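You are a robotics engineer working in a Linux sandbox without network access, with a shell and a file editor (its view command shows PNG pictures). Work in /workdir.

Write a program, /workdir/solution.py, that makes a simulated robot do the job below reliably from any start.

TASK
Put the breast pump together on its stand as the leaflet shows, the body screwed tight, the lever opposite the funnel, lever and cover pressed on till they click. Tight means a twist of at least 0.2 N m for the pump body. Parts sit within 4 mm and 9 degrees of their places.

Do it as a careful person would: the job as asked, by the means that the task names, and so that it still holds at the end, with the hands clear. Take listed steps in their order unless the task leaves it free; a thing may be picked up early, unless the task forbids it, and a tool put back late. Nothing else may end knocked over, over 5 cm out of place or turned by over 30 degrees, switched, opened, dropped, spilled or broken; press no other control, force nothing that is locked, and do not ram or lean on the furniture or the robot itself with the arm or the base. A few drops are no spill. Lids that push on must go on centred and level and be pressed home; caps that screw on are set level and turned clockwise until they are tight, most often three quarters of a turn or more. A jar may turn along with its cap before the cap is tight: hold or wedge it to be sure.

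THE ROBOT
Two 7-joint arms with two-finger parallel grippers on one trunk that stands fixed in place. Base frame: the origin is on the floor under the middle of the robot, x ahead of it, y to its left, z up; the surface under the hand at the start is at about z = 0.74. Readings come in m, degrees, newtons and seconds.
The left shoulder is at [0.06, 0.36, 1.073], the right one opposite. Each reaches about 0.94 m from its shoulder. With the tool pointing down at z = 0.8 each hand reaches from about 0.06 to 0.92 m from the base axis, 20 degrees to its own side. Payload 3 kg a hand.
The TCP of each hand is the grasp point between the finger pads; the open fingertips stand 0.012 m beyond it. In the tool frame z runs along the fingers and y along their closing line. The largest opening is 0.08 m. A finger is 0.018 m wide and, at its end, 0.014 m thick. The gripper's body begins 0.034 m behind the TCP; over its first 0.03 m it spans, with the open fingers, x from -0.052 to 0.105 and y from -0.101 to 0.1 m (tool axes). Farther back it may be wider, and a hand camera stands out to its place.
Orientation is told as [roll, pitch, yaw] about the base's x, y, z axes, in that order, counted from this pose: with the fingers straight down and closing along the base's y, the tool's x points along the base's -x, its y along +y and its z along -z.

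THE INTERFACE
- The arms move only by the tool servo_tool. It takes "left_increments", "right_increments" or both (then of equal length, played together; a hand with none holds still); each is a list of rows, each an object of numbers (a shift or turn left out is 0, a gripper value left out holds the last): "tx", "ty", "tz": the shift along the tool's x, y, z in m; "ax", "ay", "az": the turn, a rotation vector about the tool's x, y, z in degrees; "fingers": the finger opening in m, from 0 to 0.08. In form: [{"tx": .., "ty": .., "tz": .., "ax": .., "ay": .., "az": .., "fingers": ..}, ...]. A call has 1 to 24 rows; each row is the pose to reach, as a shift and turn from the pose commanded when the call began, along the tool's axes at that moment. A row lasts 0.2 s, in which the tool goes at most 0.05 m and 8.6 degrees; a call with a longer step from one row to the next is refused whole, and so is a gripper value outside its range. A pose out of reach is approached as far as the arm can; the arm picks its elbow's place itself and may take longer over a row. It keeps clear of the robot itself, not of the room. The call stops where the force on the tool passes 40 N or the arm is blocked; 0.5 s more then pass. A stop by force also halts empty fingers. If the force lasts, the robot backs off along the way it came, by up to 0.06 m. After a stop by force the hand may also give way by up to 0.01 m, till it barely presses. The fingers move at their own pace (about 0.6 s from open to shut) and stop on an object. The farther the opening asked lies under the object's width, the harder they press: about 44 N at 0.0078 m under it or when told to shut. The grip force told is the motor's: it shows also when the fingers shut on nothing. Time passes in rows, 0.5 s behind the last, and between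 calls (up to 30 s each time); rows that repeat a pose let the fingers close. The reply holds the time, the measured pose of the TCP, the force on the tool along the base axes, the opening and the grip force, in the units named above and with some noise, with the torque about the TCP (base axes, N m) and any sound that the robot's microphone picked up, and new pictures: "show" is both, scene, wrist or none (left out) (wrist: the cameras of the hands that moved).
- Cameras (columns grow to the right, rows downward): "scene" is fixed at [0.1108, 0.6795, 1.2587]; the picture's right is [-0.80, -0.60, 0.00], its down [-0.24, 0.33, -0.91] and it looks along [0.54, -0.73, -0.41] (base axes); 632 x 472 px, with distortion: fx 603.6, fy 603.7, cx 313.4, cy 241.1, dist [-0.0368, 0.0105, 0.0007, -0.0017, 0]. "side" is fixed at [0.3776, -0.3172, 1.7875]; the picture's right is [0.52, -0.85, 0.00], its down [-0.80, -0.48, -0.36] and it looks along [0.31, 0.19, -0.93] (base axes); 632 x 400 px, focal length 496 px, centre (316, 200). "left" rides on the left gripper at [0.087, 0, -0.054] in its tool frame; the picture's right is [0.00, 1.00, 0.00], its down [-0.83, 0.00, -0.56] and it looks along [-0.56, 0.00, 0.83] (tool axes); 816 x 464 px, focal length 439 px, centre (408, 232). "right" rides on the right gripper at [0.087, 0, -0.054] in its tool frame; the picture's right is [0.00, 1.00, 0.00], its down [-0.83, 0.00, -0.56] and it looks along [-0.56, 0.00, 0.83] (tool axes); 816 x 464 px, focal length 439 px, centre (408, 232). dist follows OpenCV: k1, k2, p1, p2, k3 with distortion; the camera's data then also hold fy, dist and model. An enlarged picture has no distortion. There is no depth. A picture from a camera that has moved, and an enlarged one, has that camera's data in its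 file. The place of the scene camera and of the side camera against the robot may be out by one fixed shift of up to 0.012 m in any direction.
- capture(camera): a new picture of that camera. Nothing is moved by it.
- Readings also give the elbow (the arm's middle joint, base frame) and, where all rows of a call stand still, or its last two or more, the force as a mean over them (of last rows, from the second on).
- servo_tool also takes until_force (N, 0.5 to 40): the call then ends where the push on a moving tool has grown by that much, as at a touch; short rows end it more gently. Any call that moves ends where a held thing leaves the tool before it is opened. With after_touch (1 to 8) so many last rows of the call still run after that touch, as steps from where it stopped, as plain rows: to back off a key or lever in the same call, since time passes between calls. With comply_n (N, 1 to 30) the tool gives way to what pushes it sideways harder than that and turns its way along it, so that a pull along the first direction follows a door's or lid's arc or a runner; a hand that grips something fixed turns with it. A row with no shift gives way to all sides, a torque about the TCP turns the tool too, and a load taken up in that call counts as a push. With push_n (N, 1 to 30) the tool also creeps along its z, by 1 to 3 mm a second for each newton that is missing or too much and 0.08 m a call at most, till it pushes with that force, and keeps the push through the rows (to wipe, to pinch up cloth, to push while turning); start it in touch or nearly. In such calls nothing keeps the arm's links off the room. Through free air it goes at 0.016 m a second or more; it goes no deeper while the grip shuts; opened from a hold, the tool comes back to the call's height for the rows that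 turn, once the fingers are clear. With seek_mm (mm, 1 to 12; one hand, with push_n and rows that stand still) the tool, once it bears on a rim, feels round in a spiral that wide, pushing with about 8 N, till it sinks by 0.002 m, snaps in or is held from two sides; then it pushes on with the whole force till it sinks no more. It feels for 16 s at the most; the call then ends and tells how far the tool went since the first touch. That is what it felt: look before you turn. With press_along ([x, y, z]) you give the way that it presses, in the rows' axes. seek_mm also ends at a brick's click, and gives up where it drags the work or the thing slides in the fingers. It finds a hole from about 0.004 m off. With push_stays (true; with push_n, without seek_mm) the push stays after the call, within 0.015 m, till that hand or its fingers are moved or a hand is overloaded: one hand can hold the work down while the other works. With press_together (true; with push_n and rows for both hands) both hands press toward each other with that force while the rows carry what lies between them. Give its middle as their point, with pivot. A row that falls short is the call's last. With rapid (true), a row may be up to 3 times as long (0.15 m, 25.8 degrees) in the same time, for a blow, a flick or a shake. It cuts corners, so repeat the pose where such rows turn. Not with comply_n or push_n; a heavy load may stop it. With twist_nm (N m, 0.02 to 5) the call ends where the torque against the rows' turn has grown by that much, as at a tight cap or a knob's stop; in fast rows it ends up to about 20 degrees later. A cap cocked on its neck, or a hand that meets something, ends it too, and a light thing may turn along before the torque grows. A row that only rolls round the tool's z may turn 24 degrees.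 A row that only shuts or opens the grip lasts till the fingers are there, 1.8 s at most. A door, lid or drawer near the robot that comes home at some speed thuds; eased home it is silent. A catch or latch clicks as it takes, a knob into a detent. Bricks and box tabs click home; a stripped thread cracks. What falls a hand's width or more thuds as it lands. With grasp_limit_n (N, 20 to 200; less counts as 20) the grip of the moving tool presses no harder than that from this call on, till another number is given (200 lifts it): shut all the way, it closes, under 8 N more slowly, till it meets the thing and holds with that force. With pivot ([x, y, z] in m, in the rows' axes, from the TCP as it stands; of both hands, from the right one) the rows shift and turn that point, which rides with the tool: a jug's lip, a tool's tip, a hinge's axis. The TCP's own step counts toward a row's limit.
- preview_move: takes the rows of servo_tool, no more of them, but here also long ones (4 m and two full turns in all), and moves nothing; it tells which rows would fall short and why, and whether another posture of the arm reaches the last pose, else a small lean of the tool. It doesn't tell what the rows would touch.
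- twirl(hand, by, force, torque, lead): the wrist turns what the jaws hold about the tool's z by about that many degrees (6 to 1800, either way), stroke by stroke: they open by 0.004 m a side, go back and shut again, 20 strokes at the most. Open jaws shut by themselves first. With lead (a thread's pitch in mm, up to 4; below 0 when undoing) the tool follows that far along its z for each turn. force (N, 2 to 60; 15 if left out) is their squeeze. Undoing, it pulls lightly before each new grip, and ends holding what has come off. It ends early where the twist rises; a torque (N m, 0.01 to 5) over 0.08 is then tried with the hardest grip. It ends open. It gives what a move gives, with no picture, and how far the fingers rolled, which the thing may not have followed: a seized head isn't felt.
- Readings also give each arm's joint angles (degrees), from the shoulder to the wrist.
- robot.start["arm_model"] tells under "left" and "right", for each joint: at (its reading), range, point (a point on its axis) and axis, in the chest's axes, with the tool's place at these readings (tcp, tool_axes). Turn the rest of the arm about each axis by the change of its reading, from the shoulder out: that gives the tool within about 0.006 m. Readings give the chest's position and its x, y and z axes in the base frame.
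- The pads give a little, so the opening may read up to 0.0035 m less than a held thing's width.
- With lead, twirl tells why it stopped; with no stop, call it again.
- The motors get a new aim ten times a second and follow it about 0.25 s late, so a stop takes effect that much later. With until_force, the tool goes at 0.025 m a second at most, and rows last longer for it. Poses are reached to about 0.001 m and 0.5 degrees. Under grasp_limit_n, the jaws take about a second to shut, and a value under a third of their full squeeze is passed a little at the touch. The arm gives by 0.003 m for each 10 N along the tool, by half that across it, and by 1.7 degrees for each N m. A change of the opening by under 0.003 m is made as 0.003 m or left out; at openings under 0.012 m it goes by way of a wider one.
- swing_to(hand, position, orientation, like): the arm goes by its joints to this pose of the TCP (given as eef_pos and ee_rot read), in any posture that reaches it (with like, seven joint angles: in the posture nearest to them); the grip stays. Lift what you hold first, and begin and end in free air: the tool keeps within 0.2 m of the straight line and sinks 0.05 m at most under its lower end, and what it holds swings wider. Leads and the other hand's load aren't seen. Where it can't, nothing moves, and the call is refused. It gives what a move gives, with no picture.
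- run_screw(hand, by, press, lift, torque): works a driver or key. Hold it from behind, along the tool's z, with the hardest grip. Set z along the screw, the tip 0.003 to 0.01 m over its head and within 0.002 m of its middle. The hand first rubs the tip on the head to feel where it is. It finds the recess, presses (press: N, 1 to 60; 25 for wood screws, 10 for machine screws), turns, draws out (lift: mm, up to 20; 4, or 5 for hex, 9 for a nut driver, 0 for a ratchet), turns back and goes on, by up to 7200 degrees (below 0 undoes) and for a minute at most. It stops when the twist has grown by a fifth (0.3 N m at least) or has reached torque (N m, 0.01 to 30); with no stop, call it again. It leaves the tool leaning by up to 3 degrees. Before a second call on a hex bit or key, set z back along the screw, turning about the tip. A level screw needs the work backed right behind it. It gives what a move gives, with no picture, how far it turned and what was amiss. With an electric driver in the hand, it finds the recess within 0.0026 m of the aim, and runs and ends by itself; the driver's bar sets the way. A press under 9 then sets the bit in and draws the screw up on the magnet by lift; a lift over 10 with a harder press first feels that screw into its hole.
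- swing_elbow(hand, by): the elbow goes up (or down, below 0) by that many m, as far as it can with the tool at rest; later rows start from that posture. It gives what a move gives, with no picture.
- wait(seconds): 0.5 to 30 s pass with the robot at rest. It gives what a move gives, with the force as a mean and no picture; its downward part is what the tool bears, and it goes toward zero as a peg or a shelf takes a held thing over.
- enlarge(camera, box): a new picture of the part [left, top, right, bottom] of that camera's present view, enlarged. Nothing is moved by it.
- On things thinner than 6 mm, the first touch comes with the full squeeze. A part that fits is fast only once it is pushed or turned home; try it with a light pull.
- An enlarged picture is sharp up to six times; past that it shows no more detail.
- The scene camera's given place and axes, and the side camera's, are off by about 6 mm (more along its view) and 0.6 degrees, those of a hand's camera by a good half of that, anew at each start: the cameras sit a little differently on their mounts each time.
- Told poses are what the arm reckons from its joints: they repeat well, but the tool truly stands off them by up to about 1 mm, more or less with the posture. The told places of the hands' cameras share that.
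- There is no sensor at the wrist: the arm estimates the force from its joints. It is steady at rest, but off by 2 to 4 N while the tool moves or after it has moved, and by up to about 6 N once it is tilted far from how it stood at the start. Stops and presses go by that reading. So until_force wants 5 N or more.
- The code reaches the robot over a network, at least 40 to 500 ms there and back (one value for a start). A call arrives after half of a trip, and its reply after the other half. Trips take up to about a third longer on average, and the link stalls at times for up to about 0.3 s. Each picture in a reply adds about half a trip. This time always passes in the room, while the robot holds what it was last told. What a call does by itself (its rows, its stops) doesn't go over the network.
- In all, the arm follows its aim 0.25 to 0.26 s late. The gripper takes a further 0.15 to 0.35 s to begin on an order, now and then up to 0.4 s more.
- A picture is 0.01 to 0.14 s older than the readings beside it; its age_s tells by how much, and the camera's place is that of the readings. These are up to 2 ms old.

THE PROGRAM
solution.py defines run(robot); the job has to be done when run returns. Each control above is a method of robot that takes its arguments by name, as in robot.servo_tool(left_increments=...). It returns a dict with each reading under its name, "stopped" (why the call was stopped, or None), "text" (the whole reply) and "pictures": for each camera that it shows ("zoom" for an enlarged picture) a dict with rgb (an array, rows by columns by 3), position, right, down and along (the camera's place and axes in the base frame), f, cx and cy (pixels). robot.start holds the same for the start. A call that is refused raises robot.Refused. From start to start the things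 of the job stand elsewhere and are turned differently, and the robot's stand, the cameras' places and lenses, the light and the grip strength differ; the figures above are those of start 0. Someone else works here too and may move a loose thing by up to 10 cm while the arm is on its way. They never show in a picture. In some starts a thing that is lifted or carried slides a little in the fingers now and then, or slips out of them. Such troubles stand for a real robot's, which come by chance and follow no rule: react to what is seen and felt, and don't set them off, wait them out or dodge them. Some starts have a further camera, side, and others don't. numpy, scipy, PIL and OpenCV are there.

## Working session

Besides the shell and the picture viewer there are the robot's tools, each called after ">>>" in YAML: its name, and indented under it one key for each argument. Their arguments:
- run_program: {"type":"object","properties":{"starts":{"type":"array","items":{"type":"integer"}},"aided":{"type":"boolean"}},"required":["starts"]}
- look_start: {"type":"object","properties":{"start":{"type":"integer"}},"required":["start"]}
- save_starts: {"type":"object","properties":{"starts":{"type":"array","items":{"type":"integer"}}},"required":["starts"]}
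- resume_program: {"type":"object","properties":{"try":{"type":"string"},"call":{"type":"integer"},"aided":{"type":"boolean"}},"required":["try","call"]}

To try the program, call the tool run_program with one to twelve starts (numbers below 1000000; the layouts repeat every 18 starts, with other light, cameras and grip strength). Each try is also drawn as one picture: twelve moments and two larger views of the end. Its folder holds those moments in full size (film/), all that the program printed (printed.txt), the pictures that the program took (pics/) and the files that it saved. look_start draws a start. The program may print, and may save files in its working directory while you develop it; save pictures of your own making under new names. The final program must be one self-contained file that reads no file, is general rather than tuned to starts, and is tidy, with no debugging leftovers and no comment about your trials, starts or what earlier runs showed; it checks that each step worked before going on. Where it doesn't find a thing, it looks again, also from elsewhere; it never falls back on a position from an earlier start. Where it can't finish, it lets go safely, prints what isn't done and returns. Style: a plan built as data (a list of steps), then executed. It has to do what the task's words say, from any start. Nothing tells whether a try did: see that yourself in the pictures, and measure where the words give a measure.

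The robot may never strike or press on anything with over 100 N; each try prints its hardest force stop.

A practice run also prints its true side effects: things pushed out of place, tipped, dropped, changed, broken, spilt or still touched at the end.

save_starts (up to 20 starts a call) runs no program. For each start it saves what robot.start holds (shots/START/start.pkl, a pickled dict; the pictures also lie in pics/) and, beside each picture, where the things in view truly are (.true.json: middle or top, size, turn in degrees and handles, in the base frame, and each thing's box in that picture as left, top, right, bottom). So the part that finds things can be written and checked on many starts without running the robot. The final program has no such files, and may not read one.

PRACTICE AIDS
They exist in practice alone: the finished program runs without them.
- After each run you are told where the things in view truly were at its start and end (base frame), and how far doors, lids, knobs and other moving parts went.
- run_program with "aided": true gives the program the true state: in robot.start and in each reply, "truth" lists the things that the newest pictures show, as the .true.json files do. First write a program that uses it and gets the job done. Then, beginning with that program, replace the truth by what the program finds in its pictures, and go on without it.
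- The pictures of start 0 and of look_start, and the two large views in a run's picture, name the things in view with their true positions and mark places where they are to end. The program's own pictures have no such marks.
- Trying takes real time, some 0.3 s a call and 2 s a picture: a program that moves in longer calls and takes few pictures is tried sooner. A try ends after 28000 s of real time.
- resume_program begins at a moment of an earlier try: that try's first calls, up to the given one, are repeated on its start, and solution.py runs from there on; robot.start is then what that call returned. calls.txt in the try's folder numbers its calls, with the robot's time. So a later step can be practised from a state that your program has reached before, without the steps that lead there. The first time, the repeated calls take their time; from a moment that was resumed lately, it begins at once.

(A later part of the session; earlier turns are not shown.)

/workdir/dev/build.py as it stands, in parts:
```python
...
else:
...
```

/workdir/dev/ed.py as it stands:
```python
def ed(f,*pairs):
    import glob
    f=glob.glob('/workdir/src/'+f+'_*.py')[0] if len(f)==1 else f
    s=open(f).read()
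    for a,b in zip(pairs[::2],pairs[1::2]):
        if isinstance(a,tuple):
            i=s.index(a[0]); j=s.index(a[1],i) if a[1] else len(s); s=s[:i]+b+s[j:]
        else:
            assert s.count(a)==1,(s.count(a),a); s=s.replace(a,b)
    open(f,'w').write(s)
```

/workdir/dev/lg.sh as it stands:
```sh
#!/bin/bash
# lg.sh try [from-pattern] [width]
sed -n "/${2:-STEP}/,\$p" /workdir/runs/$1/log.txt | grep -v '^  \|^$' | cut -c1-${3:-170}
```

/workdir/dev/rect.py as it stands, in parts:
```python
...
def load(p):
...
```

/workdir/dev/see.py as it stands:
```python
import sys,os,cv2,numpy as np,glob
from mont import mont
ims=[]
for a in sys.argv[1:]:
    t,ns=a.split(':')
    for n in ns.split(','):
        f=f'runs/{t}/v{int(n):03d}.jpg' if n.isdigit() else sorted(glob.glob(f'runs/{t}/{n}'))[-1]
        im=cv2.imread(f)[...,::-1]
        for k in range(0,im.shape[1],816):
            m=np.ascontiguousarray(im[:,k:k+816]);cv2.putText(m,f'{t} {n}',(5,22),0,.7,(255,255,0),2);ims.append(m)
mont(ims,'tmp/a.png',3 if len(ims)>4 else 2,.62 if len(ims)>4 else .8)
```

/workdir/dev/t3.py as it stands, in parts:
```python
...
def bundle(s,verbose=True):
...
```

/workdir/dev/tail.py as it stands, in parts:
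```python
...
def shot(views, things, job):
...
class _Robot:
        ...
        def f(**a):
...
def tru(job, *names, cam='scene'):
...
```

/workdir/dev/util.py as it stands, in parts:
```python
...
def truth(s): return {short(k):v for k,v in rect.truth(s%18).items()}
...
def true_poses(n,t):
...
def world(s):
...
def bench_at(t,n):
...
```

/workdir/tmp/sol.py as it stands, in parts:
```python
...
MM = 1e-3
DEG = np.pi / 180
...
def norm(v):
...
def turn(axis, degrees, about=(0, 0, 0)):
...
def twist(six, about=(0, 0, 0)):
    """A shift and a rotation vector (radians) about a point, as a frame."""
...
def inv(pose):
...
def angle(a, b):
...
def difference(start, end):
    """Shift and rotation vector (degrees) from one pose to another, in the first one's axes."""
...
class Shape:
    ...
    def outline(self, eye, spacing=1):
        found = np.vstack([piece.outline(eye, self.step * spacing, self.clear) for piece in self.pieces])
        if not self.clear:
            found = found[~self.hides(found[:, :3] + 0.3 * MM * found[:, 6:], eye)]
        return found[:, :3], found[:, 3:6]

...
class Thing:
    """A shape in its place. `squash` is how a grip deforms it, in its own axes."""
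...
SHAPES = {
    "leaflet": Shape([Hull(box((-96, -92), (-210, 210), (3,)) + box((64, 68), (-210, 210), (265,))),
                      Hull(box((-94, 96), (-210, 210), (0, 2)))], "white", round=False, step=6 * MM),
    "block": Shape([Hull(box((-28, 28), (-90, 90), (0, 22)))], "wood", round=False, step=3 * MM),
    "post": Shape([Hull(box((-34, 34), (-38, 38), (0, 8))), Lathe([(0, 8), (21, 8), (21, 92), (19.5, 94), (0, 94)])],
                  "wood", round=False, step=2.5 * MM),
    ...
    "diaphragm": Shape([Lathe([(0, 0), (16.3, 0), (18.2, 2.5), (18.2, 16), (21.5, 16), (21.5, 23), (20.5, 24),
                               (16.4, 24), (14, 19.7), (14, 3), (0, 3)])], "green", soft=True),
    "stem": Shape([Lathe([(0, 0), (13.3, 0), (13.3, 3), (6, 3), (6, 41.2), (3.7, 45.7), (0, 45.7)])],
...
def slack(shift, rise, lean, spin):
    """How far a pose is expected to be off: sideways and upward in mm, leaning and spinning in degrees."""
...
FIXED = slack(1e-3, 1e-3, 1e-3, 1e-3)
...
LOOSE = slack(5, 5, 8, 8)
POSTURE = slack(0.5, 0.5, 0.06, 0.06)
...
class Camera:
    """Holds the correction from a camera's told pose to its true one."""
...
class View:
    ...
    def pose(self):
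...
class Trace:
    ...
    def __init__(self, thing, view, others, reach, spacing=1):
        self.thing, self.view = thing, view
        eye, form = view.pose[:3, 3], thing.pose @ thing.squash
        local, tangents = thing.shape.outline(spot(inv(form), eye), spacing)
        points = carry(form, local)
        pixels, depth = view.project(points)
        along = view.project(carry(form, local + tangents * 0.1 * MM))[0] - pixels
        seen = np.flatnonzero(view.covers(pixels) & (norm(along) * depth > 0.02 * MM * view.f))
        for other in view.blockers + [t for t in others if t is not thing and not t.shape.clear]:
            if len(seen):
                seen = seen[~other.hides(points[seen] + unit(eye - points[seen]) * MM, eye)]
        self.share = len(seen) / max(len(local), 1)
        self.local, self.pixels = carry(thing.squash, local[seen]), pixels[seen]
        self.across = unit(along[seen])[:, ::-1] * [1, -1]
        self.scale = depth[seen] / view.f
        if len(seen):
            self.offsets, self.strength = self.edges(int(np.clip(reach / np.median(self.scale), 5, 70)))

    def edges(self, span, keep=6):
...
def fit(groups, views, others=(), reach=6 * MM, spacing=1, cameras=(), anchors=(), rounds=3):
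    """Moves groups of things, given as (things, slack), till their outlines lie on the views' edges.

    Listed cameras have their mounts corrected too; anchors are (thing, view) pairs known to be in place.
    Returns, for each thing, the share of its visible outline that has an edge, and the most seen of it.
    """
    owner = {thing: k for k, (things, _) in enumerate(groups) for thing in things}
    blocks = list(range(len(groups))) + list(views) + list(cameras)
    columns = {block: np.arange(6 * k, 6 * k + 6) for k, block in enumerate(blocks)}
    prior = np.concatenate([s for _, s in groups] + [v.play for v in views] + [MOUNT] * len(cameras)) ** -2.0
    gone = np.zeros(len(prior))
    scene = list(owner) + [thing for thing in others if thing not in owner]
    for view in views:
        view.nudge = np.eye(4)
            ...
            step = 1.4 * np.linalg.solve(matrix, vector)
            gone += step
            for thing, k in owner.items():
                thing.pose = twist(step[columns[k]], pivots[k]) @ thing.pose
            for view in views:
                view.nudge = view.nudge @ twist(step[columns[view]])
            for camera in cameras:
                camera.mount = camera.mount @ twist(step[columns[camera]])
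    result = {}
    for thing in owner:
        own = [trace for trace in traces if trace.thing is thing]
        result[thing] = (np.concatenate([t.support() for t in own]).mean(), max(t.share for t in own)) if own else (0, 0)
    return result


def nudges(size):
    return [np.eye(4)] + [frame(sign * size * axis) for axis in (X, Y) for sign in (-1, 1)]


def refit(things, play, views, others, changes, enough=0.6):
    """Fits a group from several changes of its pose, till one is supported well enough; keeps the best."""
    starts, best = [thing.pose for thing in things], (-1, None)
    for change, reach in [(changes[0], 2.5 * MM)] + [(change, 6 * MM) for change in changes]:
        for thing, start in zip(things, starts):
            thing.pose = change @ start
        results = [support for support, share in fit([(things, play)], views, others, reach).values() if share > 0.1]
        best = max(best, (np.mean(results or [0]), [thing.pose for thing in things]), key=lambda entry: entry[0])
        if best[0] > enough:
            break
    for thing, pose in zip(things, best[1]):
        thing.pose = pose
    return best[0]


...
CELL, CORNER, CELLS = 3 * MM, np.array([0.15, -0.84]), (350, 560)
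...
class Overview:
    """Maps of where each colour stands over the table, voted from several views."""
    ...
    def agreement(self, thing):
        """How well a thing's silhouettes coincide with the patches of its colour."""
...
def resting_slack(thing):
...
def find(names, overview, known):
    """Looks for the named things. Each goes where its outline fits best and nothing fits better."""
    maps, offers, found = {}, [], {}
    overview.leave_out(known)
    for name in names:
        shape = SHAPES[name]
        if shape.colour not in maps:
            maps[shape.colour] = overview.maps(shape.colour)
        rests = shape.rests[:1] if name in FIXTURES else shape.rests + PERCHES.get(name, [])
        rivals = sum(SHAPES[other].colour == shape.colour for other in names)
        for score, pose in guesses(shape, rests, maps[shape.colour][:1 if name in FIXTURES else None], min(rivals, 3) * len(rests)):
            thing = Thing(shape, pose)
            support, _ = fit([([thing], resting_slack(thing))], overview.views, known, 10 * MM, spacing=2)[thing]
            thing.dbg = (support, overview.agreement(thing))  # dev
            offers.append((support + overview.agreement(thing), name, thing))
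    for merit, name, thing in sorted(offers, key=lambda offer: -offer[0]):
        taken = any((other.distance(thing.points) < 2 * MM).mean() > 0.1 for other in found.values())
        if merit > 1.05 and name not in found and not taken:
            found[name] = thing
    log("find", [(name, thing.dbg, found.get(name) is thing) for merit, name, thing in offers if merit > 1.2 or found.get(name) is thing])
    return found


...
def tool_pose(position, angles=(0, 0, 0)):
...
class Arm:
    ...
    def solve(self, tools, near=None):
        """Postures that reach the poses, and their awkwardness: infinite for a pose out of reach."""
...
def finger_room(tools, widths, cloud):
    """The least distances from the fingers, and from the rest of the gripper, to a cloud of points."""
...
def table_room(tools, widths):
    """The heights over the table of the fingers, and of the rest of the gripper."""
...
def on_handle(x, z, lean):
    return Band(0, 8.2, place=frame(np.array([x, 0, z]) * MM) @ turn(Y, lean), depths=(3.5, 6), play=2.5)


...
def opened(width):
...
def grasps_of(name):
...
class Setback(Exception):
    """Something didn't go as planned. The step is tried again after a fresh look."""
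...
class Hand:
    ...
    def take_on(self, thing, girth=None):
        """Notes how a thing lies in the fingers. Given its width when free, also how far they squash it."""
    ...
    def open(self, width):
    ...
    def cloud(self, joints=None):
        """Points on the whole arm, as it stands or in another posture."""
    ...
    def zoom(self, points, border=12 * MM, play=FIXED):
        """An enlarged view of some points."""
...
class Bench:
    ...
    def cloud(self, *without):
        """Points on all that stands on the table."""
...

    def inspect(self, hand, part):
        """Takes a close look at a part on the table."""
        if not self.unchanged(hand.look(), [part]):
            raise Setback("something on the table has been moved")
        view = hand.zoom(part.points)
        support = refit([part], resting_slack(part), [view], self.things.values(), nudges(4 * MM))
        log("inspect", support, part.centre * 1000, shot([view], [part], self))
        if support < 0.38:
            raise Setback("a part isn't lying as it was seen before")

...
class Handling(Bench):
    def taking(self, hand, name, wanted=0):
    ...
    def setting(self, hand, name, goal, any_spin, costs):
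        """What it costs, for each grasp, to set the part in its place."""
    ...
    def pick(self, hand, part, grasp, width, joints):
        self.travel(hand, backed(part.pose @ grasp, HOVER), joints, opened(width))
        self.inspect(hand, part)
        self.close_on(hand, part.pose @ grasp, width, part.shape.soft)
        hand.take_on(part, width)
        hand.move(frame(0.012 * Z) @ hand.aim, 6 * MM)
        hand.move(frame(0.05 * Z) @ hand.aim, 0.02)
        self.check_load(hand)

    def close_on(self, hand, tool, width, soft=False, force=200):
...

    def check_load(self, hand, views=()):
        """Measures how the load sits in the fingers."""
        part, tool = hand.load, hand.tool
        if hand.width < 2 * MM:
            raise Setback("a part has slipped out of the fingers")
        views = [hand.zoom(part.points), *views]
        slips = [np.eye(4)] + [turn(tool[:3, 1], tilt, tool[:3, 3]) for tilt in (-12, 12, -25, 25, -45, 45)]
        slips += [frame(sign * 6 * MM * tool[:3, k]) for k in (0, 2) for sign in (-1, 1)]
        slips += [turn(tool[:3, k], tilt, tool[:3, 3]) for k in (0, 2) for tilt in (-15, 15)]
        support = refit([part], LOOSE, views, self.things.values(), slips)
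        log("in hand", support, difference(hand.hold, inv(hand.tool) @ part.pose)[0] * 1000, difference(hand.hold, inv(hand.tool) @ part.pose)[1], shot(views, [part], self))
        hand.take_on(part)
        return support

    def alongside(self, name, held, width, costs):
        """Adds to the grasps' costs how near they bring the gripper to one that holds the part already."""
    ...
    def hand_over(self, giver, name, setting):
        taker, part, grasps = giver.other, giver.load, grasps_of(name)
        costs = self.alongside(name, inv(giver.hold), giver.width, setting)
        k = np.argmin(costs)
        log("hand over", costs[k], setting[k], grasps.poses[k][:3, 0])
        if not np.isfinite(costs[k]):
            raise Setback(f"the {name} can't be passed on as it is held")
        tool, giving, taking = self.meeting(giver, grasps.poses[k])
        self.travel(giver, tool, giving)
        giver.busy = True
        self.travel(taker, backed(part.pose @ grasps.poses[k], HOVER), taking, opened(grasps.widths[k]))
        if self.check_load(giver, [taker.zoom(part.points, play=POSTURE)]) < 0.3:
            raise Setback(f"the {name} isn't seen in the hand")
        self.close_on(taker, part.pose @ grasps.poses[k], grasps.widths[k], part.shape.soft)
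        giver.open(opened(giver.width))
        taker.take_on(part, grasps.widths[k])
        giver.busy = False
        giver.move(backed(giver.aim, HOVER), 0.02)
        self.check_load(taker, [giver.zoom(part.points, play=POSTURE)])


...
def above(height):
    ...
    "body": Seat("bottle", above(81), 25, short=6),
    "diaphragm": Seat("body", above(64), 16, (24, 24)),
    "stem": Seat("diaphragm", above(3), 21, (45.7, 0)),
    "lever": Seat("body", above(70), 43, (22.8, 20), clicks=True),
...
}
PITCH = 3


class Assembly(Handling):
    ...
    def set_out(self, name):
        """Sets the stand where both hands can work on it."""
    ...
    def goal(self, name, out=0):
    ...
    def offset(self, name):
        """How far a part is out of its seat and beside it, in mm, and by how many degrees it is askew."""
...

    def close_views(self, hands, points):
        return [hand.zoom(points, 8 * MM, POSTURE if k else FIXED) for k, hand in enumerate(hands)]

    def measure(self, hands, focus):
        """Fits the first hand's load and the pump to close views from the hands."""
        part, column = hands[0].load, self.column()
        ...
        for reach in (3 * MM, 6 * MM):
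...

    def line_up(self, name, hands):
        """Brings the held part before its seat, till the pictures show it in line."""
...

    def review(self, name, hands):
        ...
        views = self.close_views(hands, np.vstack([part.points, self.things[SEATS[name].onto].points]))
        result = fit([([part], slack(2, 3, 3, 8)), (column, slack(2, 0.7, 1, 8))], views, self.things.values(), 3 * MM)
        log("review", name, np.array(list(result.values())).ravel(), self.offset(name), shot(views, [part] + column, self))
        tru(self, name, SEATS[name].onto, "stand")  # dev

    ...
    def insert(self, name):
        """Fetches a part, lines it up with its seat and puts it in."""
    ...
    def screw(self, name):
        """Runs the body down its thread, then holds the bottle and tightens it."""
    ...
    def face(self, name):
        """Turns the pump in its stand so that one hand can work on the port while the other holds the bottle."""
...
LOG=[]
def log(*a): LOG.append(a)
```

```bash
cd /workdir && cat > dev/t14.py <<'EOF'
from util import *
j=bench_at('015_start6',324); g=grasps_of('lever'); part=j.things['lever']; print(part.pose)
tools=part.pose@g.poses
slant, roll = angle(tools[:, :3, 2], -Z), np.abs(90 - angle(tools[:, :3, 1], Z))
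ok=(slant<40)&(roll<30)
print(ok.sum(),(ok&np.isfinite(g.costs)).sum())
for k in np.flatnonzero(ok&(g.widths<.02))[::3][:14]:
    print(g.costs[k],g.widths[k],g.poses[k][:3,3]*1000,g.poses[k][:3,2],table_room(tools[[k]],opened(g.widths[[k]])).ravel()*1000,finger_room(tools[[k]],opened(g.widths[[k]]),j.cloud(part)).ravel()*1000,finger_room(g.poses[[k]],g.widths[k]+.005,part.shape.points).ravel()*1000)
print(np.unique(g.widths,return_counts=True))
EOF
python3 dev/t14.py; rm tmp/a.png; python3 dev/see.py 014_start6:pics/009_right.png,pics/014_right.png 015_start6:252,323
```

```text
[[-0.55 -0.19  0.81  0.73]
 [-0.78 -0.23 -0.59 -0.21]
 [ 0.29 -0.96 -0.02  0.76]
 [ 0.    0.    0.    1.  ]]
304 178
0.0 0.008199999999999999 [-59.77  -3.03 -26.73] [0.08 0.87 0.49] [-10.11  -2.78] [26.6   8.15] [ 2.37 12.78]
0.25 0.008199999999999999 [-59.97  -5.2  -27.96] [0.08 0.87 0.49] [-8.08 -0.75] [26.6   8.48] [ 2.37 15.22]
0.0 0.008199999999999999 [-59.64  -3.38 -25.89] [0.04 0.97 0.26] [-9.38  7.62] [26.6   6.33] [ 2.4  20.92]
inf 0.008199999999999999 [-57.28  -2.39 -26.27] [-0.63  0.68  0.36] [-13.1  -12.14] [ 21.88 -18.95] [0.17 0.68]
0.25 0.008199999999999999 [-56.88  -5.02 -26.99] [-0.44  0.84  0.33] [-5.41 17.77] [ 26.6  -15.57] [ 1.43 12.15]
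0.0 0.008199999999999999 [-58.61  -3.38 -25.14] [-0.26  0.97  0.04] [-1.77 41.14] [26.6  -9.08] [ 2.02 14.08]
0.25 0.008199999999999999 [-59.5  -6.  -25. ] [0. 1. 0.] [-5.6 15.9] [26.6   6.13] [ 2.68 17.67]
inf 0.008199999999999999 [-55.31  -4.24 -25.66] [-0.7   0.71  0.11] [-9.6  -4.47] [ 21.88 -24.  ] [ 0.19 -3.22]
inf 0.008199999999999999 [-57.69  -2.93 -24.37] [-0.52  0.84 -0.18] [-7.52 16.74] [ 26.6  -22.39] [ 1.45 -1.87]
inf 0.008199999999999999 [-57.78  -5.6  -23.7 ] [-0.29  0.93 -0.22] [-0.58 38.72] [26.6  -8.86] [2.02 3.47]
inf 0.008199999999999999 [-59.23  -3.03 -23.27] [-0.08  0.87 -0.49] [-10.03   1.38] [26.6   5.92] [ 2.4  -1.26]
inf 0.008199999999999999 [-57.11  -2.14 -23.61] [-0.68  0.61 -0.4 ] [-13.68 -17.81] [ 22.8  -15.35] [  0.19 -24.29]
inf 0.008199999999999999 [-56.46  -4.5  -22.44] [-0.51  0.75 -0.43] [-6.27 11.17] [ 26.6  -12.55] [  1.1  -17.79]
inf 0.008199999999999999 [-58.45  -2.93 -23.39] [-0.3   0.84 -0.46] [-3.91  5.75] [26.6  -6.43] [  1.72 -10.39]
(array([0.01, 0.05]), array([2568, 1152]))
```

View /workdir/tmp/a.png

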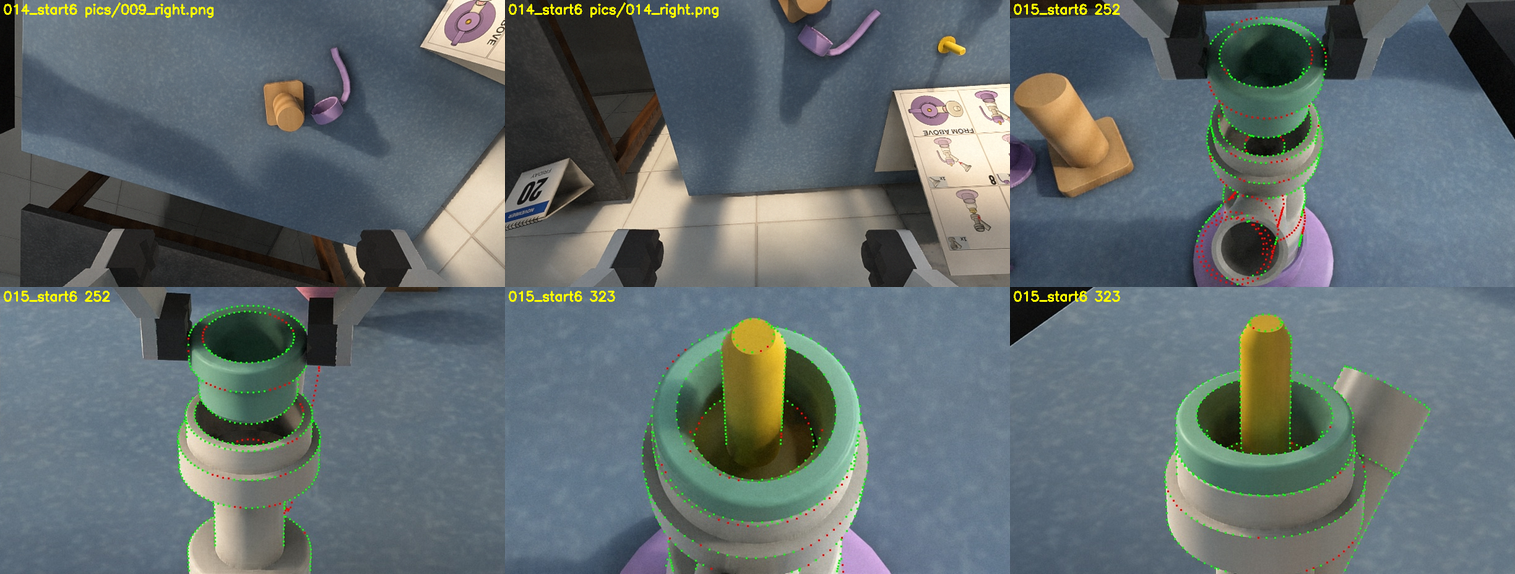

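```bash
cd /workdir/dev && python3 - <<'EOF'
from ed import ed
ed('e','depths=(3.5, 6), play=2.5','depths=(4, 7, 8.5), play=2.5')
ed('c',('    result = {}\n    for thing in owner','def nudges'),'''    return traces


def support(traces, things):
    """The share of the things' visible outlines that lies on edges."""
    matches = np.concatenate([np.zeros(3)] + [trace.support() for trace in traces if trace.thing in things])
    return matches.mean()


''','    Returns, for each thing, the share of its visible outline that has an edge, and the most seen of it.\n','    Returns the traces of the things.\n',
('        results = [support','        if best[0] > enough'),'''        found = support(fit([(things, play)], views, others, reach), things)
        if found > best[0] + 0.025:
            best = found, [thing.pose for thing in things]
''','        self.share = len(seen) / max(len(local), 1)\n','')
ed('d',('            support, _ = fit','    for merit, name, thing in sorted'),'''            traces = fit([([thing], resting_slack(thing))], overview.views, known, 10 * MM, spacing=2)
            thing.dbg = (support(traces, [thing]), overview.agreement(thing))  # dev
            offers.append((support(traces, [thing]) + overview.agreement(thing), name, thing))
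''')
ed('g','''support = refit([part], resting''','''found = refit([part], resting''','log("inspect", support,','log("inspect", found,','if support < 0.38','if found < 0.38')
ed('h','support = refit([part], LOOSE','found = refit([part], LOOSE','log("in hand", support,','log("in hand", found,','return support','return found')
ed('i',('    def measure(','    def line_up'),'''    def locate_pump(self, column, views):
        spins = [turn(Z, spin, column[-1].centre) for spin in ((0, 8, -8, 18, -18) if "body" in self.pump else (0,))]
        return refit(column, IN_STAND, views, self.things.values(), spins + nudges(4 * MM)[1:], enough=0.66)

    def measure(self, hands, focus):
        """Fits the first hand's load and the pump to close views from the hands."""
        part, column = hands[0].load, self.column()
        points = np.vstack([thing.points for thing in column])
        views = self.close_views(hands, np.vstack([points[norm(points - focus) < 0.07], part.points]))
        was, hold = column[0].pose, hands[0].hold  # dev
        if min(self.check_load(hands[0], views), self.locate_pump(column, views)) < 0.35:
            log("lost", shot(views, [part] + column, self))
            raise Setback("the pump or the held part isn't where it was")
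        traces = fit([([part], LOOSE), (column, IN_STAND)], views, self.things.values(), 2 * MM, rounds=2)
        log("measure", support(traces, [part]), support(traces, column), "pump", (column[0].pose - was)[:3, 3] * 1000, difference(was, column[0].pose)[1], angle(column[-1].pose[:3, 2], Z), "hold", (inv(hands[0].tool) @ part.pose - hold)[:3, 3] * 1000, shot(views, [part] + column, self))
        hands[0].take_on(part)

''',('        result = fit([([part], slack(2, 3, 3, 8))','        tru(self, name'),'''        self.locate_pump([part] + column if name in self.pump else column, views)
        traces = fit([([part], slack(2, 3, 3, 8)), (column, IN_STAND)], views, self.things.values(), 4 * MM)
        log("review", name, support(traces, [part]), support(traces, column), self.offset(name), shot(views, [part] + column, self))
''','PITCH = 3\n','PITCH = 3\nIN_STAND = slack(3, 0.7, 1, 8)\n',
'above(64), 16, (24, 24))','above(64), 16)','above(3), 21, (45.7, 0))','above(4.3), 20)')
ed('h','def check_load(self, hand, views=()):','def check_load(self, hand, views):','        views = [hand.zoom(part.points), *views]\n','',
'self.check_load(hand)\n','self.check_load(hand, self.close_views([hand], part.points))\n','[taker.zoom(part.points, play=POSTURE)]','self.close_views([giver, taker], part.points)','[giver.zoom(part.points, play=POSTURE)]','self.close_views([taker, giver], part.points)')
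ed('i',('    def close_views','    def locate_pump'),'')
ed('g','    def inspect(self','''    def close_views(self, hands, points):
        return [hand.zoom(points, 10 * MM, POSTURE if k else FIXED) for k, hand in enumerate(hands)]

    def inspect(self''')
ed('b','(14, 19.7), (14, 3), (0, 3)','(14, 19.7), (14, 4.3), (0, 4.3)')
EOF
cd .. && python3 dev/build.py -r 015_start6 324
```

```text
1771 lines
```

>>> resume_program:
  try: "015_start6"
  call: 324
  aided: true

```text
start 6: the program ran to its end; ended at 444 s after 1 calls; force stops 0; side effects: none; picture: runs/016_start6/film.png
truly, at the start (base frame, m): pump stand middle [0.729, 0.176, 0.763], turned 59.0 degrees; collecting bottle middle [0.546, 0.054, 0.787], turned -53.0 degrees; pump valve middle [0.552, 0.175, 0.752], turned 171.0 degrees; pump diaphragm middle [0.666, 0.055, 0.752], turned 10.0 degrees; pump stem middle [0.771, 0.004, 0.763], turned -156.0 degrees; pump funnel middle [0.653, 0.539, 0.769], turned 141.0 degrees; funnel cushion middle [0.547, 0.243, 0.762], turned -174.0 degrees; pump body middle [0.709, 0.32, 0.78], turned -76.0 degrees; pump lever middle [0.723, -0.178, 0.76], turned 54.0 degrees; funnel cover middle [0.711, 0.433, 0.752], turned -4.0 degrees; lever post middle [0.67, -0.232, 0.787], turned -63.0 degrees; funnel block middle [0.61, 0.375, 0.751], turned -90.0 degrees
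truly, at the end (base frame, m): pump stand middle [0.5, -0.118, 0.763], turned 13.0 degrees; collecting bottle middle [0.5, -0.119, 0.799], turned -10.0 degrees; pump diaphragm middle [0.5, -0.119, 0.909], turned -10.0 degrees; pump stem middle [0.5, -0.119, 0.924], turned 157.0 degrees; pump funnel middle [0.653, 0.539, 0.769], turned 141.0 degrees; funnel cushion middle [0.547, 0.243, 0.762], turned -174.0 degrees; pump body middle [0.503, -0.101, 0.873], turned -100.0 degrees; pump lever middle [0.723, -0.178, 0.76], turned 54.0 degrees; funnel cover middle [0.711, 0.433, 0.752], turned -4.0 degrees; lever post middle [0.67, -0.232, 0.787], turned -63.0 degrees
 line 1756, in run
    try: (EXPERIMENT or _run)(r)
         ~~~~~~~~~~~~~~~~~~~~^^^
  File "solution.py", line 1699, in run
    action(job, name)
    ~~~~~~^^^^^^^^^^^
  File "solution.py", line 1537, in insert
    hand = self.fetch(name, self.goal(name, short), any_spin, [h for h in self.hands if h.name == self.fitter or not slanted])
  File "solution.py", line 1261, in fetch
    raise Setback(f"no way to take the {name} to its place")
<run_path>.Setback: no way to take the lever to its place
```

```bash
cd /workdir && dev/lg.sh 016_start6
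```

```text
#325 0s STEP insert lever
#325 0s fetch lever left inf False 0.051 [-0.9 0 7.6] [0.26 0 0.97] (0.644 0.696)
#325 0s Traceback (most recent call last):
<run_path>.Setback: no way to take the lever to its place
#325 0s END real 180 cpu 2.94
```

```bash
cd /workdir && cat > dev/dry.py <<'EOF'
from util import *
import traceback
def fmt(x):
    if isinstance(x,(float,np.floating)): return '%.3g'%x
    if isinstance(x,(list,tuple)): return '('+' '.join(map(fmt,x))+')'
    if isinstance(x,np.ndarray): return '['+' '.join('%g'%round(v,1 if abs(x).max()>1.5 else 2) for v in x.ravel())+']'
    return str(x)
sol._S={'last':{'left_grasp_force':0,'right_grasp_force':0}}; sol.tru=lambda *a,**k:None; sol.shot=lambda *a:''
class Dry(Assembly):
    def __init__(s,n):
        st=pickle.load(open(f'shots/{n}/start.pkl','rb')); super().__init__(types.SimpleNamespace(start=st,Refused=KeyError))
        s.things=world(n)
        P=pickle.load(open('tmp/layouts.pkl','rb'))[n]
        for k,p in P.items(): s.things[k].pose=p
        top=np.zeros(CELLS[::-1]); top[50:520,50:290]=1; s.table_top=ndimage.distance_transform_edt(top)*CELL
    def call(s,control,**a):
        for h in s.hands:
            if control=='swing_to' and a['hand']==h.name: h.joints=np.array(a['like']); h.tool=tool_pose(a['position'],a['orientation'])
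            for r in a.get(h.name+'_increments',[]):
                h.tool=h.aim@twist(np.array([r['tx'],r['ty'],r['tz'],r['ax']*DEG,r['ay']*DEG,r['az']*DEG]))
                h.joints=h.arm.solve(h.tool[None],h.joints)[0][0]
                if 'fingers' in r: h.width=r['fingers'] or getattr(h,'girth',0)
            if h.load: h.load.pose=h.tool@h.hold
        s.heard+='click'
        return dict(stopped='torque' if 'twist_nm' in a else None)
    def close_on(s,hand,tool,width,*a,**k): hand.girth=width; super().close_on(hand,tool,width,*a,**k)
    def inspect(s,*a): pass
    def close_views(s,*a): return []
    def check_load(s,*a): return 1
    def measure(s,*a): pass
    def review(s,name,*a): return True
    def push(s,*a,**k): pass
    def press(s,hand,name): s.things[name].pose=s.goal(name)
    def survey(s): pass
if __name__=='__main__':
  for n in eval(sys.argv[1]):
    j=Dry(n); sol.LOG.clear(); t0=time.time()
    try:
        j.set_out('stand')
        for p in ('bottle','valve','body'): j.insert(p)
        j.screw('body'); j.things['body'].pose[2,3]=.833; j.face('body')
        for p in ('diaphragm','stem','lever','funnel','cushion','cover'): j.insert(p)
        res='ok'
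    except Setback as e: res='FAIL %s %s'%(e,[f.name for f in traceback.extract_tb(e.__traceback__)][1:])
    out=[]
    for l in sol.LOG:
        if l[0]=='fetch': out.append('%s:%s%s%.1f'%(l[1][:4],l[2][0],'>'*int(l[4]),l[3]))
        elif l[0] in('screw','face'): out.append('%s:%s%.1f@%d'%(l[0],l[2][0],l[1],l[3]))
        elif l[0]=='brace': out.append('b%.1f'%l[3])
        elif l[0]=='spot': out.append(fmt(l[1][:2]))
        elif l[0]=='meeting': out.append('m%.1f/%.2f'%(l[1]-8*l[2][2],l[2][2]))
        elif l[0]=='watch' and not np.isfinite(l[2]): out.append('NOWATCH')
    print(n,res,*out,'%.0fs'%(time.time()-t0),flush=True)
EOF
cat dev/t9.py; python3 - <<'EOF'
import pickle
B=pickle.load(open('/workdir/tmp/bundle.pkl','rb')); print(B.keys() if isinstance(B,dict) else len(B))
EOF
ls runs | tr '\n' ' '; ls shots | tr '\n' ' '; python3 - <<'EOF'
import sys; sys.path.insert(0,'/workdir/dev')
from util import *
for s in range(18):
    T=truth(s); print(s,len(T),T['lever']['tilt'],len(true_poses('lever',T['lever'])),T['body']['tilt'],len(true_poses('body',T['body'])),end=' | ')
print([ (r[2,:3]) for r in SHAPES['lever'].rests],[ (r[2,:3]) for r in SHAPES['body'].rests])
EOF
```

```text
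from util import *
for f in sorted(glob.glob(f'runs/00[{sys.argv[1]}]_start*/survey.pkl')):
    s=int(f.split('start')[1].split('/')[0]); out=pickle.load(open(f,'rb')); T=truth(s)
    cams={h:Camera() for h in HANDS}
    wide=[View(o['pictures'][h],cams[h],fingers(tool_of(o,h),.08),play=slack(3,3,.3,.3)) for o in out for h in HANDS if h in o['pictures']]
    t0=time.time(); ov=Overview(wide); W={};LOG.clear()
    for names in (['leaflet'],['block','post','stand'],list(SHAPES)):
        W|=find([n for n in names if n not in W],ov,list(W.values()))
        if len(W)>2:
            for v in wide: v.play=POSTURE
            fit([([t],resting_slack(t)) for n,t in W.items() if n!='leaflet'],wide,list(W.values()),reach=10*MM,spacing=2,cameras=list(cams.values()))
    print(s,round(time.time()-t0),{n:(round(norm(W[n].centre-T[n]['centre'])*1000) if n in W else None) for n in T if n not in W or norm(W[n].centre-T[n]['centre'])>.003 or abs(angle(W[n].pose[:3,2],Z)-T[n]['tilt'])>8})
    print('   ',' '.join(f"{n[:4]}{'*' if k else ':'}{m[0]*100:.0f}/{m[1]*100:.0f}" for l in LOG for n,m,k in l[1] if (sum(m)<1.5 if k else sum(m)>1.15)))
dict_keys([0, 2, 6, 9, 13, 16])
002_start0 003_start0 003_start10 003_start6 004_start10 005_start6 006_start6 007_start6 008_start0 008_start1 008_start11 008_start13 008_start17 008_start3 008_start5 008_start6 008_start9 009_start0 009_start13 009_start16 009_start2 009_start6 009_start9 010_start0 010_start2 010_start6 011_start0 012_start0 013_start0 014_start0 014_start2 014_start6 015_start6 016_start6 0 1 10 11 12 13 14 15 16 17 2 3 4 5 6 7 8 9 0 13 93 4 89 2 | 1 12 91 4 89 2 | 2 13 93 4 89 2 | 3 12 93 4 89 2 | 4 12 93 4 89 2 | 5 13 93 4 89 2 | 6 12 91 4 0 1 | 7 12 93 4 89 2 | 8 13 93 4 89 2 | 9 12 93 4 89 2 | 10 12 91 4 89 2 | 11 12 93 4 89 2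 | 12 12 93 4 89 2 | 13 12 91 4 89 2 | 14 12 93 4 89 2 | 15 12 93 4 89 2 | 16 12 93 4 89 2 | 17 12 93 4 89 2 | [array([-0.63,  0.23,  0.74]), array([-0.63, -0.23,  0.74]), array([ 0.33,  0.94, -0.05]), array([ 0.33, -0.94, -0.05]), array([-0.,  0., -1.])] [array([0., 0., 1.]), array([-0.23,  0.97,  0.  ]), array([-0.23, -0.97,  0.  ]), array([-0.,  0., -1.])]
```

```bash
cd /workdir && cat > dev/t15.py <<'EOF'
from util import *
L={}
for s in range(18):
    st=pickle.load(open(f'shots/{s}/start.pkl','rb')); T=truth(s); L[s]={}
    ov=Overview([View(p,Camera()) for k,p in st['pictures'].items()])
    for n in ('lever','body'):
        P=true_poses(n,T[n]); a=[ov.agreement(Thing(SHAPES[n],p)) for p in P]; L[s][n]=P[int(np.argmax(a))]; print(s,n,np.array(a),end=' ')
pickle.dump(L,open('tmp/layouts.pkl','wb'))
EOF
python3 dev/t15.py | cut -c1-600; echo; python3 dev/dry.py [0,6,1]
```

```text
0 lever [0.33 0.13 0.16 0.76] 0 body [0.72 0.86] 1 lever [0.3  0.03 0.13 0.75] 1 body [0.59 0.72] 2 lever [0.33 0.15 0.14 0.69] 2 body [0.47 0.55] 3 lever [0.3  0.14 0.16 0.69] 3 body [0.73 0.88] 4 lever [0.23 0.11 0.14 0.6 ] 4 body [0.57 0.72] 5 lever [0.22 0.13 0.16 0.63] 5 body [0.4  0.62] 6 lever [0.34 0.16 0.21 0.68] 6 body [0.71] 7 lever [0.27 0.1  0.16 0.71] 7 body [0.59 0.67] 8 lever [0.26 0.1  0.15 0.67] 8 body [0.65 0.8 ] 9 lever [0.27 0.11 0.13 0.71] 9 body [0.62 0.77] 10 lever [0.37 0.18 0.19 0.82] 10 body [0.68 0.8 ] 11 lever [0.34 0.13 0.11 0.79] 11 body [0.57 0.68] 12 lever [0.3

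0 ok [0.44 -0.04] stan:l0.5 bott:l0.3 valv:r2.0 body:r>5.0 m1.0/0.89 screw:l1.7@210 b1.5 face:l1.7@55 diap:l0.7 stem:r0.5 leve:r>7.9 m1.0/0.92 funn:l0.5 b1.3 cush:l0.8 b1.3 cove:l0.9 b1.3 27s
6 FAIL no way to take the lever to its place ['insert', 'fetch'] [0.5 -0.12] stan:l0.3 bott:l0.3 valv:l0.5 body:l0.2 screw:l1.7@225 b1.5 face:l2.3@70 diap:l0.3 stem:l1.3 leve:linf 16s
1 FAIL no way to take the lever to its place ['insert', 'fetch'] [0.45 -0.12] stan:l0.4 bott:l0.4 valv:l0.9 body:r>7.4 m0.9/0.89 screw:r2.0@135 b1.6 face:l2.0@40 diap:l0.4 stem:l0.4 leve:linf 17s
```

```bash
cd /workdir && cat > dev/t14.py <<'EOF'
from util import *
j=bench_at('015_start6',324); g=grasps_of('lever'); part=j.things['lever']
tools=part.pose@g.poses
slant, roll = angle(tools[:, :3, 2], -Z), np.abs(90 - angle(tools[:, :3, 1], Z))
ok=(slant<30)&(roll<12)&(g.widths<.02)&(table_room(tools,opened(g.widths))[0]>-.001)
h=j.hands[1]; J,c=j.taking(h,'lever'); s=j.setting(h.other,'lever',j.goal('lever'),False,g.seating)
for k in np.flatnonzero(ok):
    print(g.costs[k],'%.1f'%c[k],g.poses[k][:3,3]*1000,g.poses[k][:3,0],slant[k].round(),roll[k].round(),table_room(tools[[k]],opened(g.widths[[k]])).ravel()*1000,finger_room(tools[[k]],opened(g.widths[[k]]),j.cloud(part)).ravel()*1000,h.arm.solve(tools[[k]])[1],h.arm.solve(tools[[k]])[0][0,6].round(),'%.1f'%j.alongside('lever',g.poses[k],g.widths[k],s).min())
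EOF
python3 dev/t14.py
```

```text
0.30000000000000004 inf [-58.05  -6.53 -27.06] [-0.22  0.25 -0.94] 17.0 2.0 [ 0.13 31.64] [26.6 -5.7] [0.63] 81.0 0.9
0.45 inf [-57.75  -7.93 -27.51] [-0.22  0.25 -0.94] 17.0 2.0 [ 1.56 33.08] [26.6  -5.55] [0.63] 81.0 0.9
0.30000000000000004 inf [-57.71  -6.76 -25.28] [-0.16  0.   -0.99] 3.0 2.0 [ 1.73 44.63] [26.6  -8.85] [0.41] 64.0 1.3
0.45 inf [-57.33  -8.21 -25.34] [-0.16  0.   -0.99] 3.0 2.0 [ 3.23 46.13] [26.6  -8.76] [0.41] 64.0 1.3
inf inf [-57.49  -6.53 -23.48] [-0.08 -0.25 -0.96] 14.0 2.0 [ 0.39 39.69] [26.6  -8.79] [0.48] 54.0 inf
inf inf [-57.06  -7.93 -23.16] [-0.08 -0.25 -0.96] 14.0 2.0 [ 1.85 41.15] [26.6 -8.7] [0.48] 54.0 inf
inf inf [-57.4   -5.86 -21.79] [-0.01 -0.48 -0.88] 29.0 2.0 [-0.84 26.39] [26.6  -6.27] [1.21] 49.0 inf
inf inf [-56.95  -7.11 -21.1 ] [-0.01 -0.48 -0.88] 29.0 2.0 [ 0.47 27.71] [26.6  -6.16] [1.22] 49.0 inf
inf inf [-57.4   -5.86 -21.79] [0.01 0.48 0.88] 29.0 2.0 [-0.84  8.82] [26.6  -6.14] [1.19] -131.0 inf
inf inf [-56.95  -7.11 -21.1 ] [0.01 0.48 0.88] 29.0 2.0 [ 0.47 10.14] [26.6 -6. ] [1.2] -131.0 inf
inf inf [-57.49  -6.53 -23.48] [0.08 0.25 0.96] 14.0 2.0 [ 0.39 36.68] [26.6  -8.79] [0.41] -126.0 inf
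inf inf [-57.06  -7.93 -23.16] [0.08 0.25 0.96] 14.0 2.0 [ 1.85 38.13] [26.6  -8.69] [0.41] -126.0 inf
0.30000000000000004 inf [-57.71  -6.76 -25.28] [0.16 0.   0.99] 3.0 2.0 [ 1.73 44.63] [26.6  -8.85] [0.25] -116.0 3.8
0.45 inf [-57.33  -8.21 -25.34] [0.16 0.   0.99] 3.0 2.0 [ 3.23 46.13] [26.6  -8.76] [0.25] -116.0 3.4
0.30000000000000004 inf [-58.05  -6.53 -27.06] [ 0.22 -0.25  0.94] 17.0 2.0 [ 0.13 38.34] [26.6  -5.75] [0.27] -99.0 1.2
0.45 inf [-57.75  -7.93 -27.51] [ 0.22 -0.25  0.94] 17.0 2.0 [ 1.56 39.78] [26.6  -5.56] [0.27] -99.0 1.1
0.30000000000000004 inf [-59.43  -5.86 -43.5 ] [-0.13  0.48 -0.87] 29.0 2.0 [-0.96  8.51] [26.6  -2.48] [1.2] 96.0 0.7
0.45 inf [-59.09  -7.11 -44.25] [-0.13  0.48 -0.87] 29.0 2.0 [0.35 9.83] [26.6  -1.79] [1.2] 96.0 0.7
0.30000000000000004 inf [-59.25  -6.53 -41.81] [-0.07  0.25 -0.97] 14.0 2.0 [ 0.27 36.38] [26.6  -6.35] [0.5] 71.0 0.9
0.45 inf [-58.88  -7.93 -42.2 ] [-0.07  0.25 -0.97] 14.0 2.0 [ 1.72 37.83] [26.6  -6.25] [0.5] 71.0 0.9
0.30000000000000004 inf [-59.19  -6.76 -40.  ] [-0.  0. -1.] 2.0 2.0 [ 1.63 44.55] [26.6  -7.67] [0.35] 55.0 1.0
0.45 inf [-58.8   -8.21 -40.  ] [-0.  0. -1.] 2.0 2.0 [ 3.13 46.05] [26.6  -7.58] [0.35] 55.0 1.0
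0.30000000000000004 inf [-59.25  -6.53 -38.19] [ 0.07 -0.25 -0.97] 16.0 2.0 [ 0.02 38.27] [26.6  -7.57] [0.48] 46.0 3.9
0.45 inf [-58.88  -7.93 -37.8 ] [ 0.07 -0.25 -0.97] 16.0 2.0 [ 1.46 39.71] [26.6  -7.47] [0.48] 46.0 3.8
0.30000000000000004 inf [-59.25  -6.53 -38.19] [-0.07  0.25  0.97] 16.0 2.0 [ 0.02 31.73] [26.6  -7.46] [0.47] -134.0 inf
0.45 inf [-58.88  -7.93 -37.8 ] [-0.07  0.25  0.97] 16.0 2.0 [ 1.46 33.16] [26.6  -7.34] [0.47] -134.0 inf
0.30000000000000004 inf [-59.19  -6.76 -40.  ] [-0.  0.  1.] 2.0 2.0 [ 1.63 44.55] [26.6  -7.67] [0.27] -125.0 1.8
0.45 inf [-58.8   -8.21 -40.  ] [-0.  0.  1.] 2.0 2.0 [ 3.13 46.05] [26.6  -7.58] [0.27] -125.0 1.6
0.30000000000000004 inf [-59.25  -6.53 -41.81] [ 0.07 -0.25  0.97] 14.0 2.0 [ 0.27 39.52] [26.6  -6.33] [0.28] -109.0 1.1
0.45 inf [-58.88  -7.93 -42.2 ] [ 0.07 -0.25  0.97] 14.0 2.0 [ 1.72 40.98] [26.6  -6.21] [0.28] -109.0 1.1
0.30000000000000004 inf [-59.43  -5.86 -43.5 ] [ 0.13 -0.48  0.87] 29.0 2.0 [-0.96 26.15] [26.6  -2.49] [0.47] -84.0 1.0
0.45 inf [-59.09  -7.11 -44.25] [ 0.13 -0.48  0.87] 29.0 2.0 [ 0.35 27.47] [26.6  -1.75] [0.47] -84.0 1.0
0.30000000000000004 inf [-58.93  -5.86 -55.5 ] [-0.13  0.48 -0.87] 29.0 2.0 [-0.55  8.93] [26.6   4.09] [1.28] 97.0 0.7
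0.45 inf [-58.59  -7.11 -56.25] [-0.13  0.48 -0.87] 29.0 2.0 [ 0.77 10.24] [26.6   4.21] [1.28] 97.0 0.7
0.30000000000000004 inf [-58.75  -6.53 -53.81] [-0.07  0.25 -0.97] 14.0 2.0 [ 0.68 36.79] [26.6  -3.08] [0.51] 72.0 0.8
0.45 inf [-58.37  -7.93 -54.2 ] [-0.07  0.25 -0.97] 14.0 2.0 [ 2.14 38.25] [26.6  -2.83] [0.51] 72.0 0.8
0.0 inf [-59.46  -3.86 -52.  ] [-0.  0. -1.] 2.0 2.0 [-0.95 41.96] [26.6  -8.33] [0.34] 56.0 0.9
0.30000000000000004 inf [-58.69  -6.76 -52.  ] [-0.  0. -1.] 2.0 2.0 [ 2.04 44.96] [26.6  -8.13] [0.34] 56.0 0.9
0.45 inf [-58.3   -8.21 -52.  ] [-0.  0. -1.] 2.0 2.0 [ 3.54 46.46] [26.6  -8.04] [0.34] 56.0 0.9
0.30000000000000004 inf [-58.75  -6.53 -50.19] [ 0.07 -0.25 -0.97] 16.0 2.0 [ 0.44 38.69] [26.6  -8.25] [0.42] 46.0 2.1
0.45 inf [-58.37  -7.93 -49.8 ] [ 0.07 -0.25 -0.97] 16.0 2.0 [ 1.88 40.13] [26.6  -8.15] [0.42] 46.0 2.0
0.30000000000000004 inf [-58.75  -6.53 -50.19] [-0.07  0.25  0.97] 16.0 2.0 [ 0.44 32.14] [26.6  -8.25] [0.41] -134.0 3.9
0.45 inf [-58.38  -7.93 -49.8 ] [-0.07  0.25  0.97] 16.0 2.0 [ 1.88 33.58] [26.6  -8.15] [0.41] -134.0 3.6
0.0 inf [-59.46  -3.86 -52.  ] [-0.  0.  1.] 2.0 2.0 [-0.95 41.96] [26.6  -8.34] [0.26] -124.0 1.5
0.30000000000000004 inf [-58.69  -6.76 -52.  ] [-0.  0.  1.] 2.0 2.0 [ 2.04 44.96] [26.6  -8.13] [0.25] -124.0 1.5
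0.45 inf [-58.3   -8.21 -52.  ] [-0.  0.  1.] 2.0 2.0 [ 3.54 46.46] [26.6  -8.04] [0.25] -124.0 1.5
0.30000000000000004 inf [-58.75  -6.53 -53.81] [ 0.07 -0.25  0.97] 14.0 2.0 [ 0.68 39.93] [26.6  -3.01] [0.27] -108.0 1.1
0.45 inf [-58.38  -7.93 -54.2 ] [ 0.07 -0.25  0.97] 14.0 2.0 [ 2.14 41.39] [26.6  -2.75] [0.27] -108.0 1.1
0.30000000000000004 inf [-58.93  -5.86 -55.5 ] [ 0.13 -0.48  0.87] 29.0 2.0 [-0.55 26.57] [26.6  4. ] [0.48] -83.0 0.9
0.45 inf [-58.59  -7.11 -56.25] [ 0.13 -0.48  0.87] 29.0 2.0 [ 0.77 27.88] [26.6  4.1] [0.48] -83.0 0.9
```

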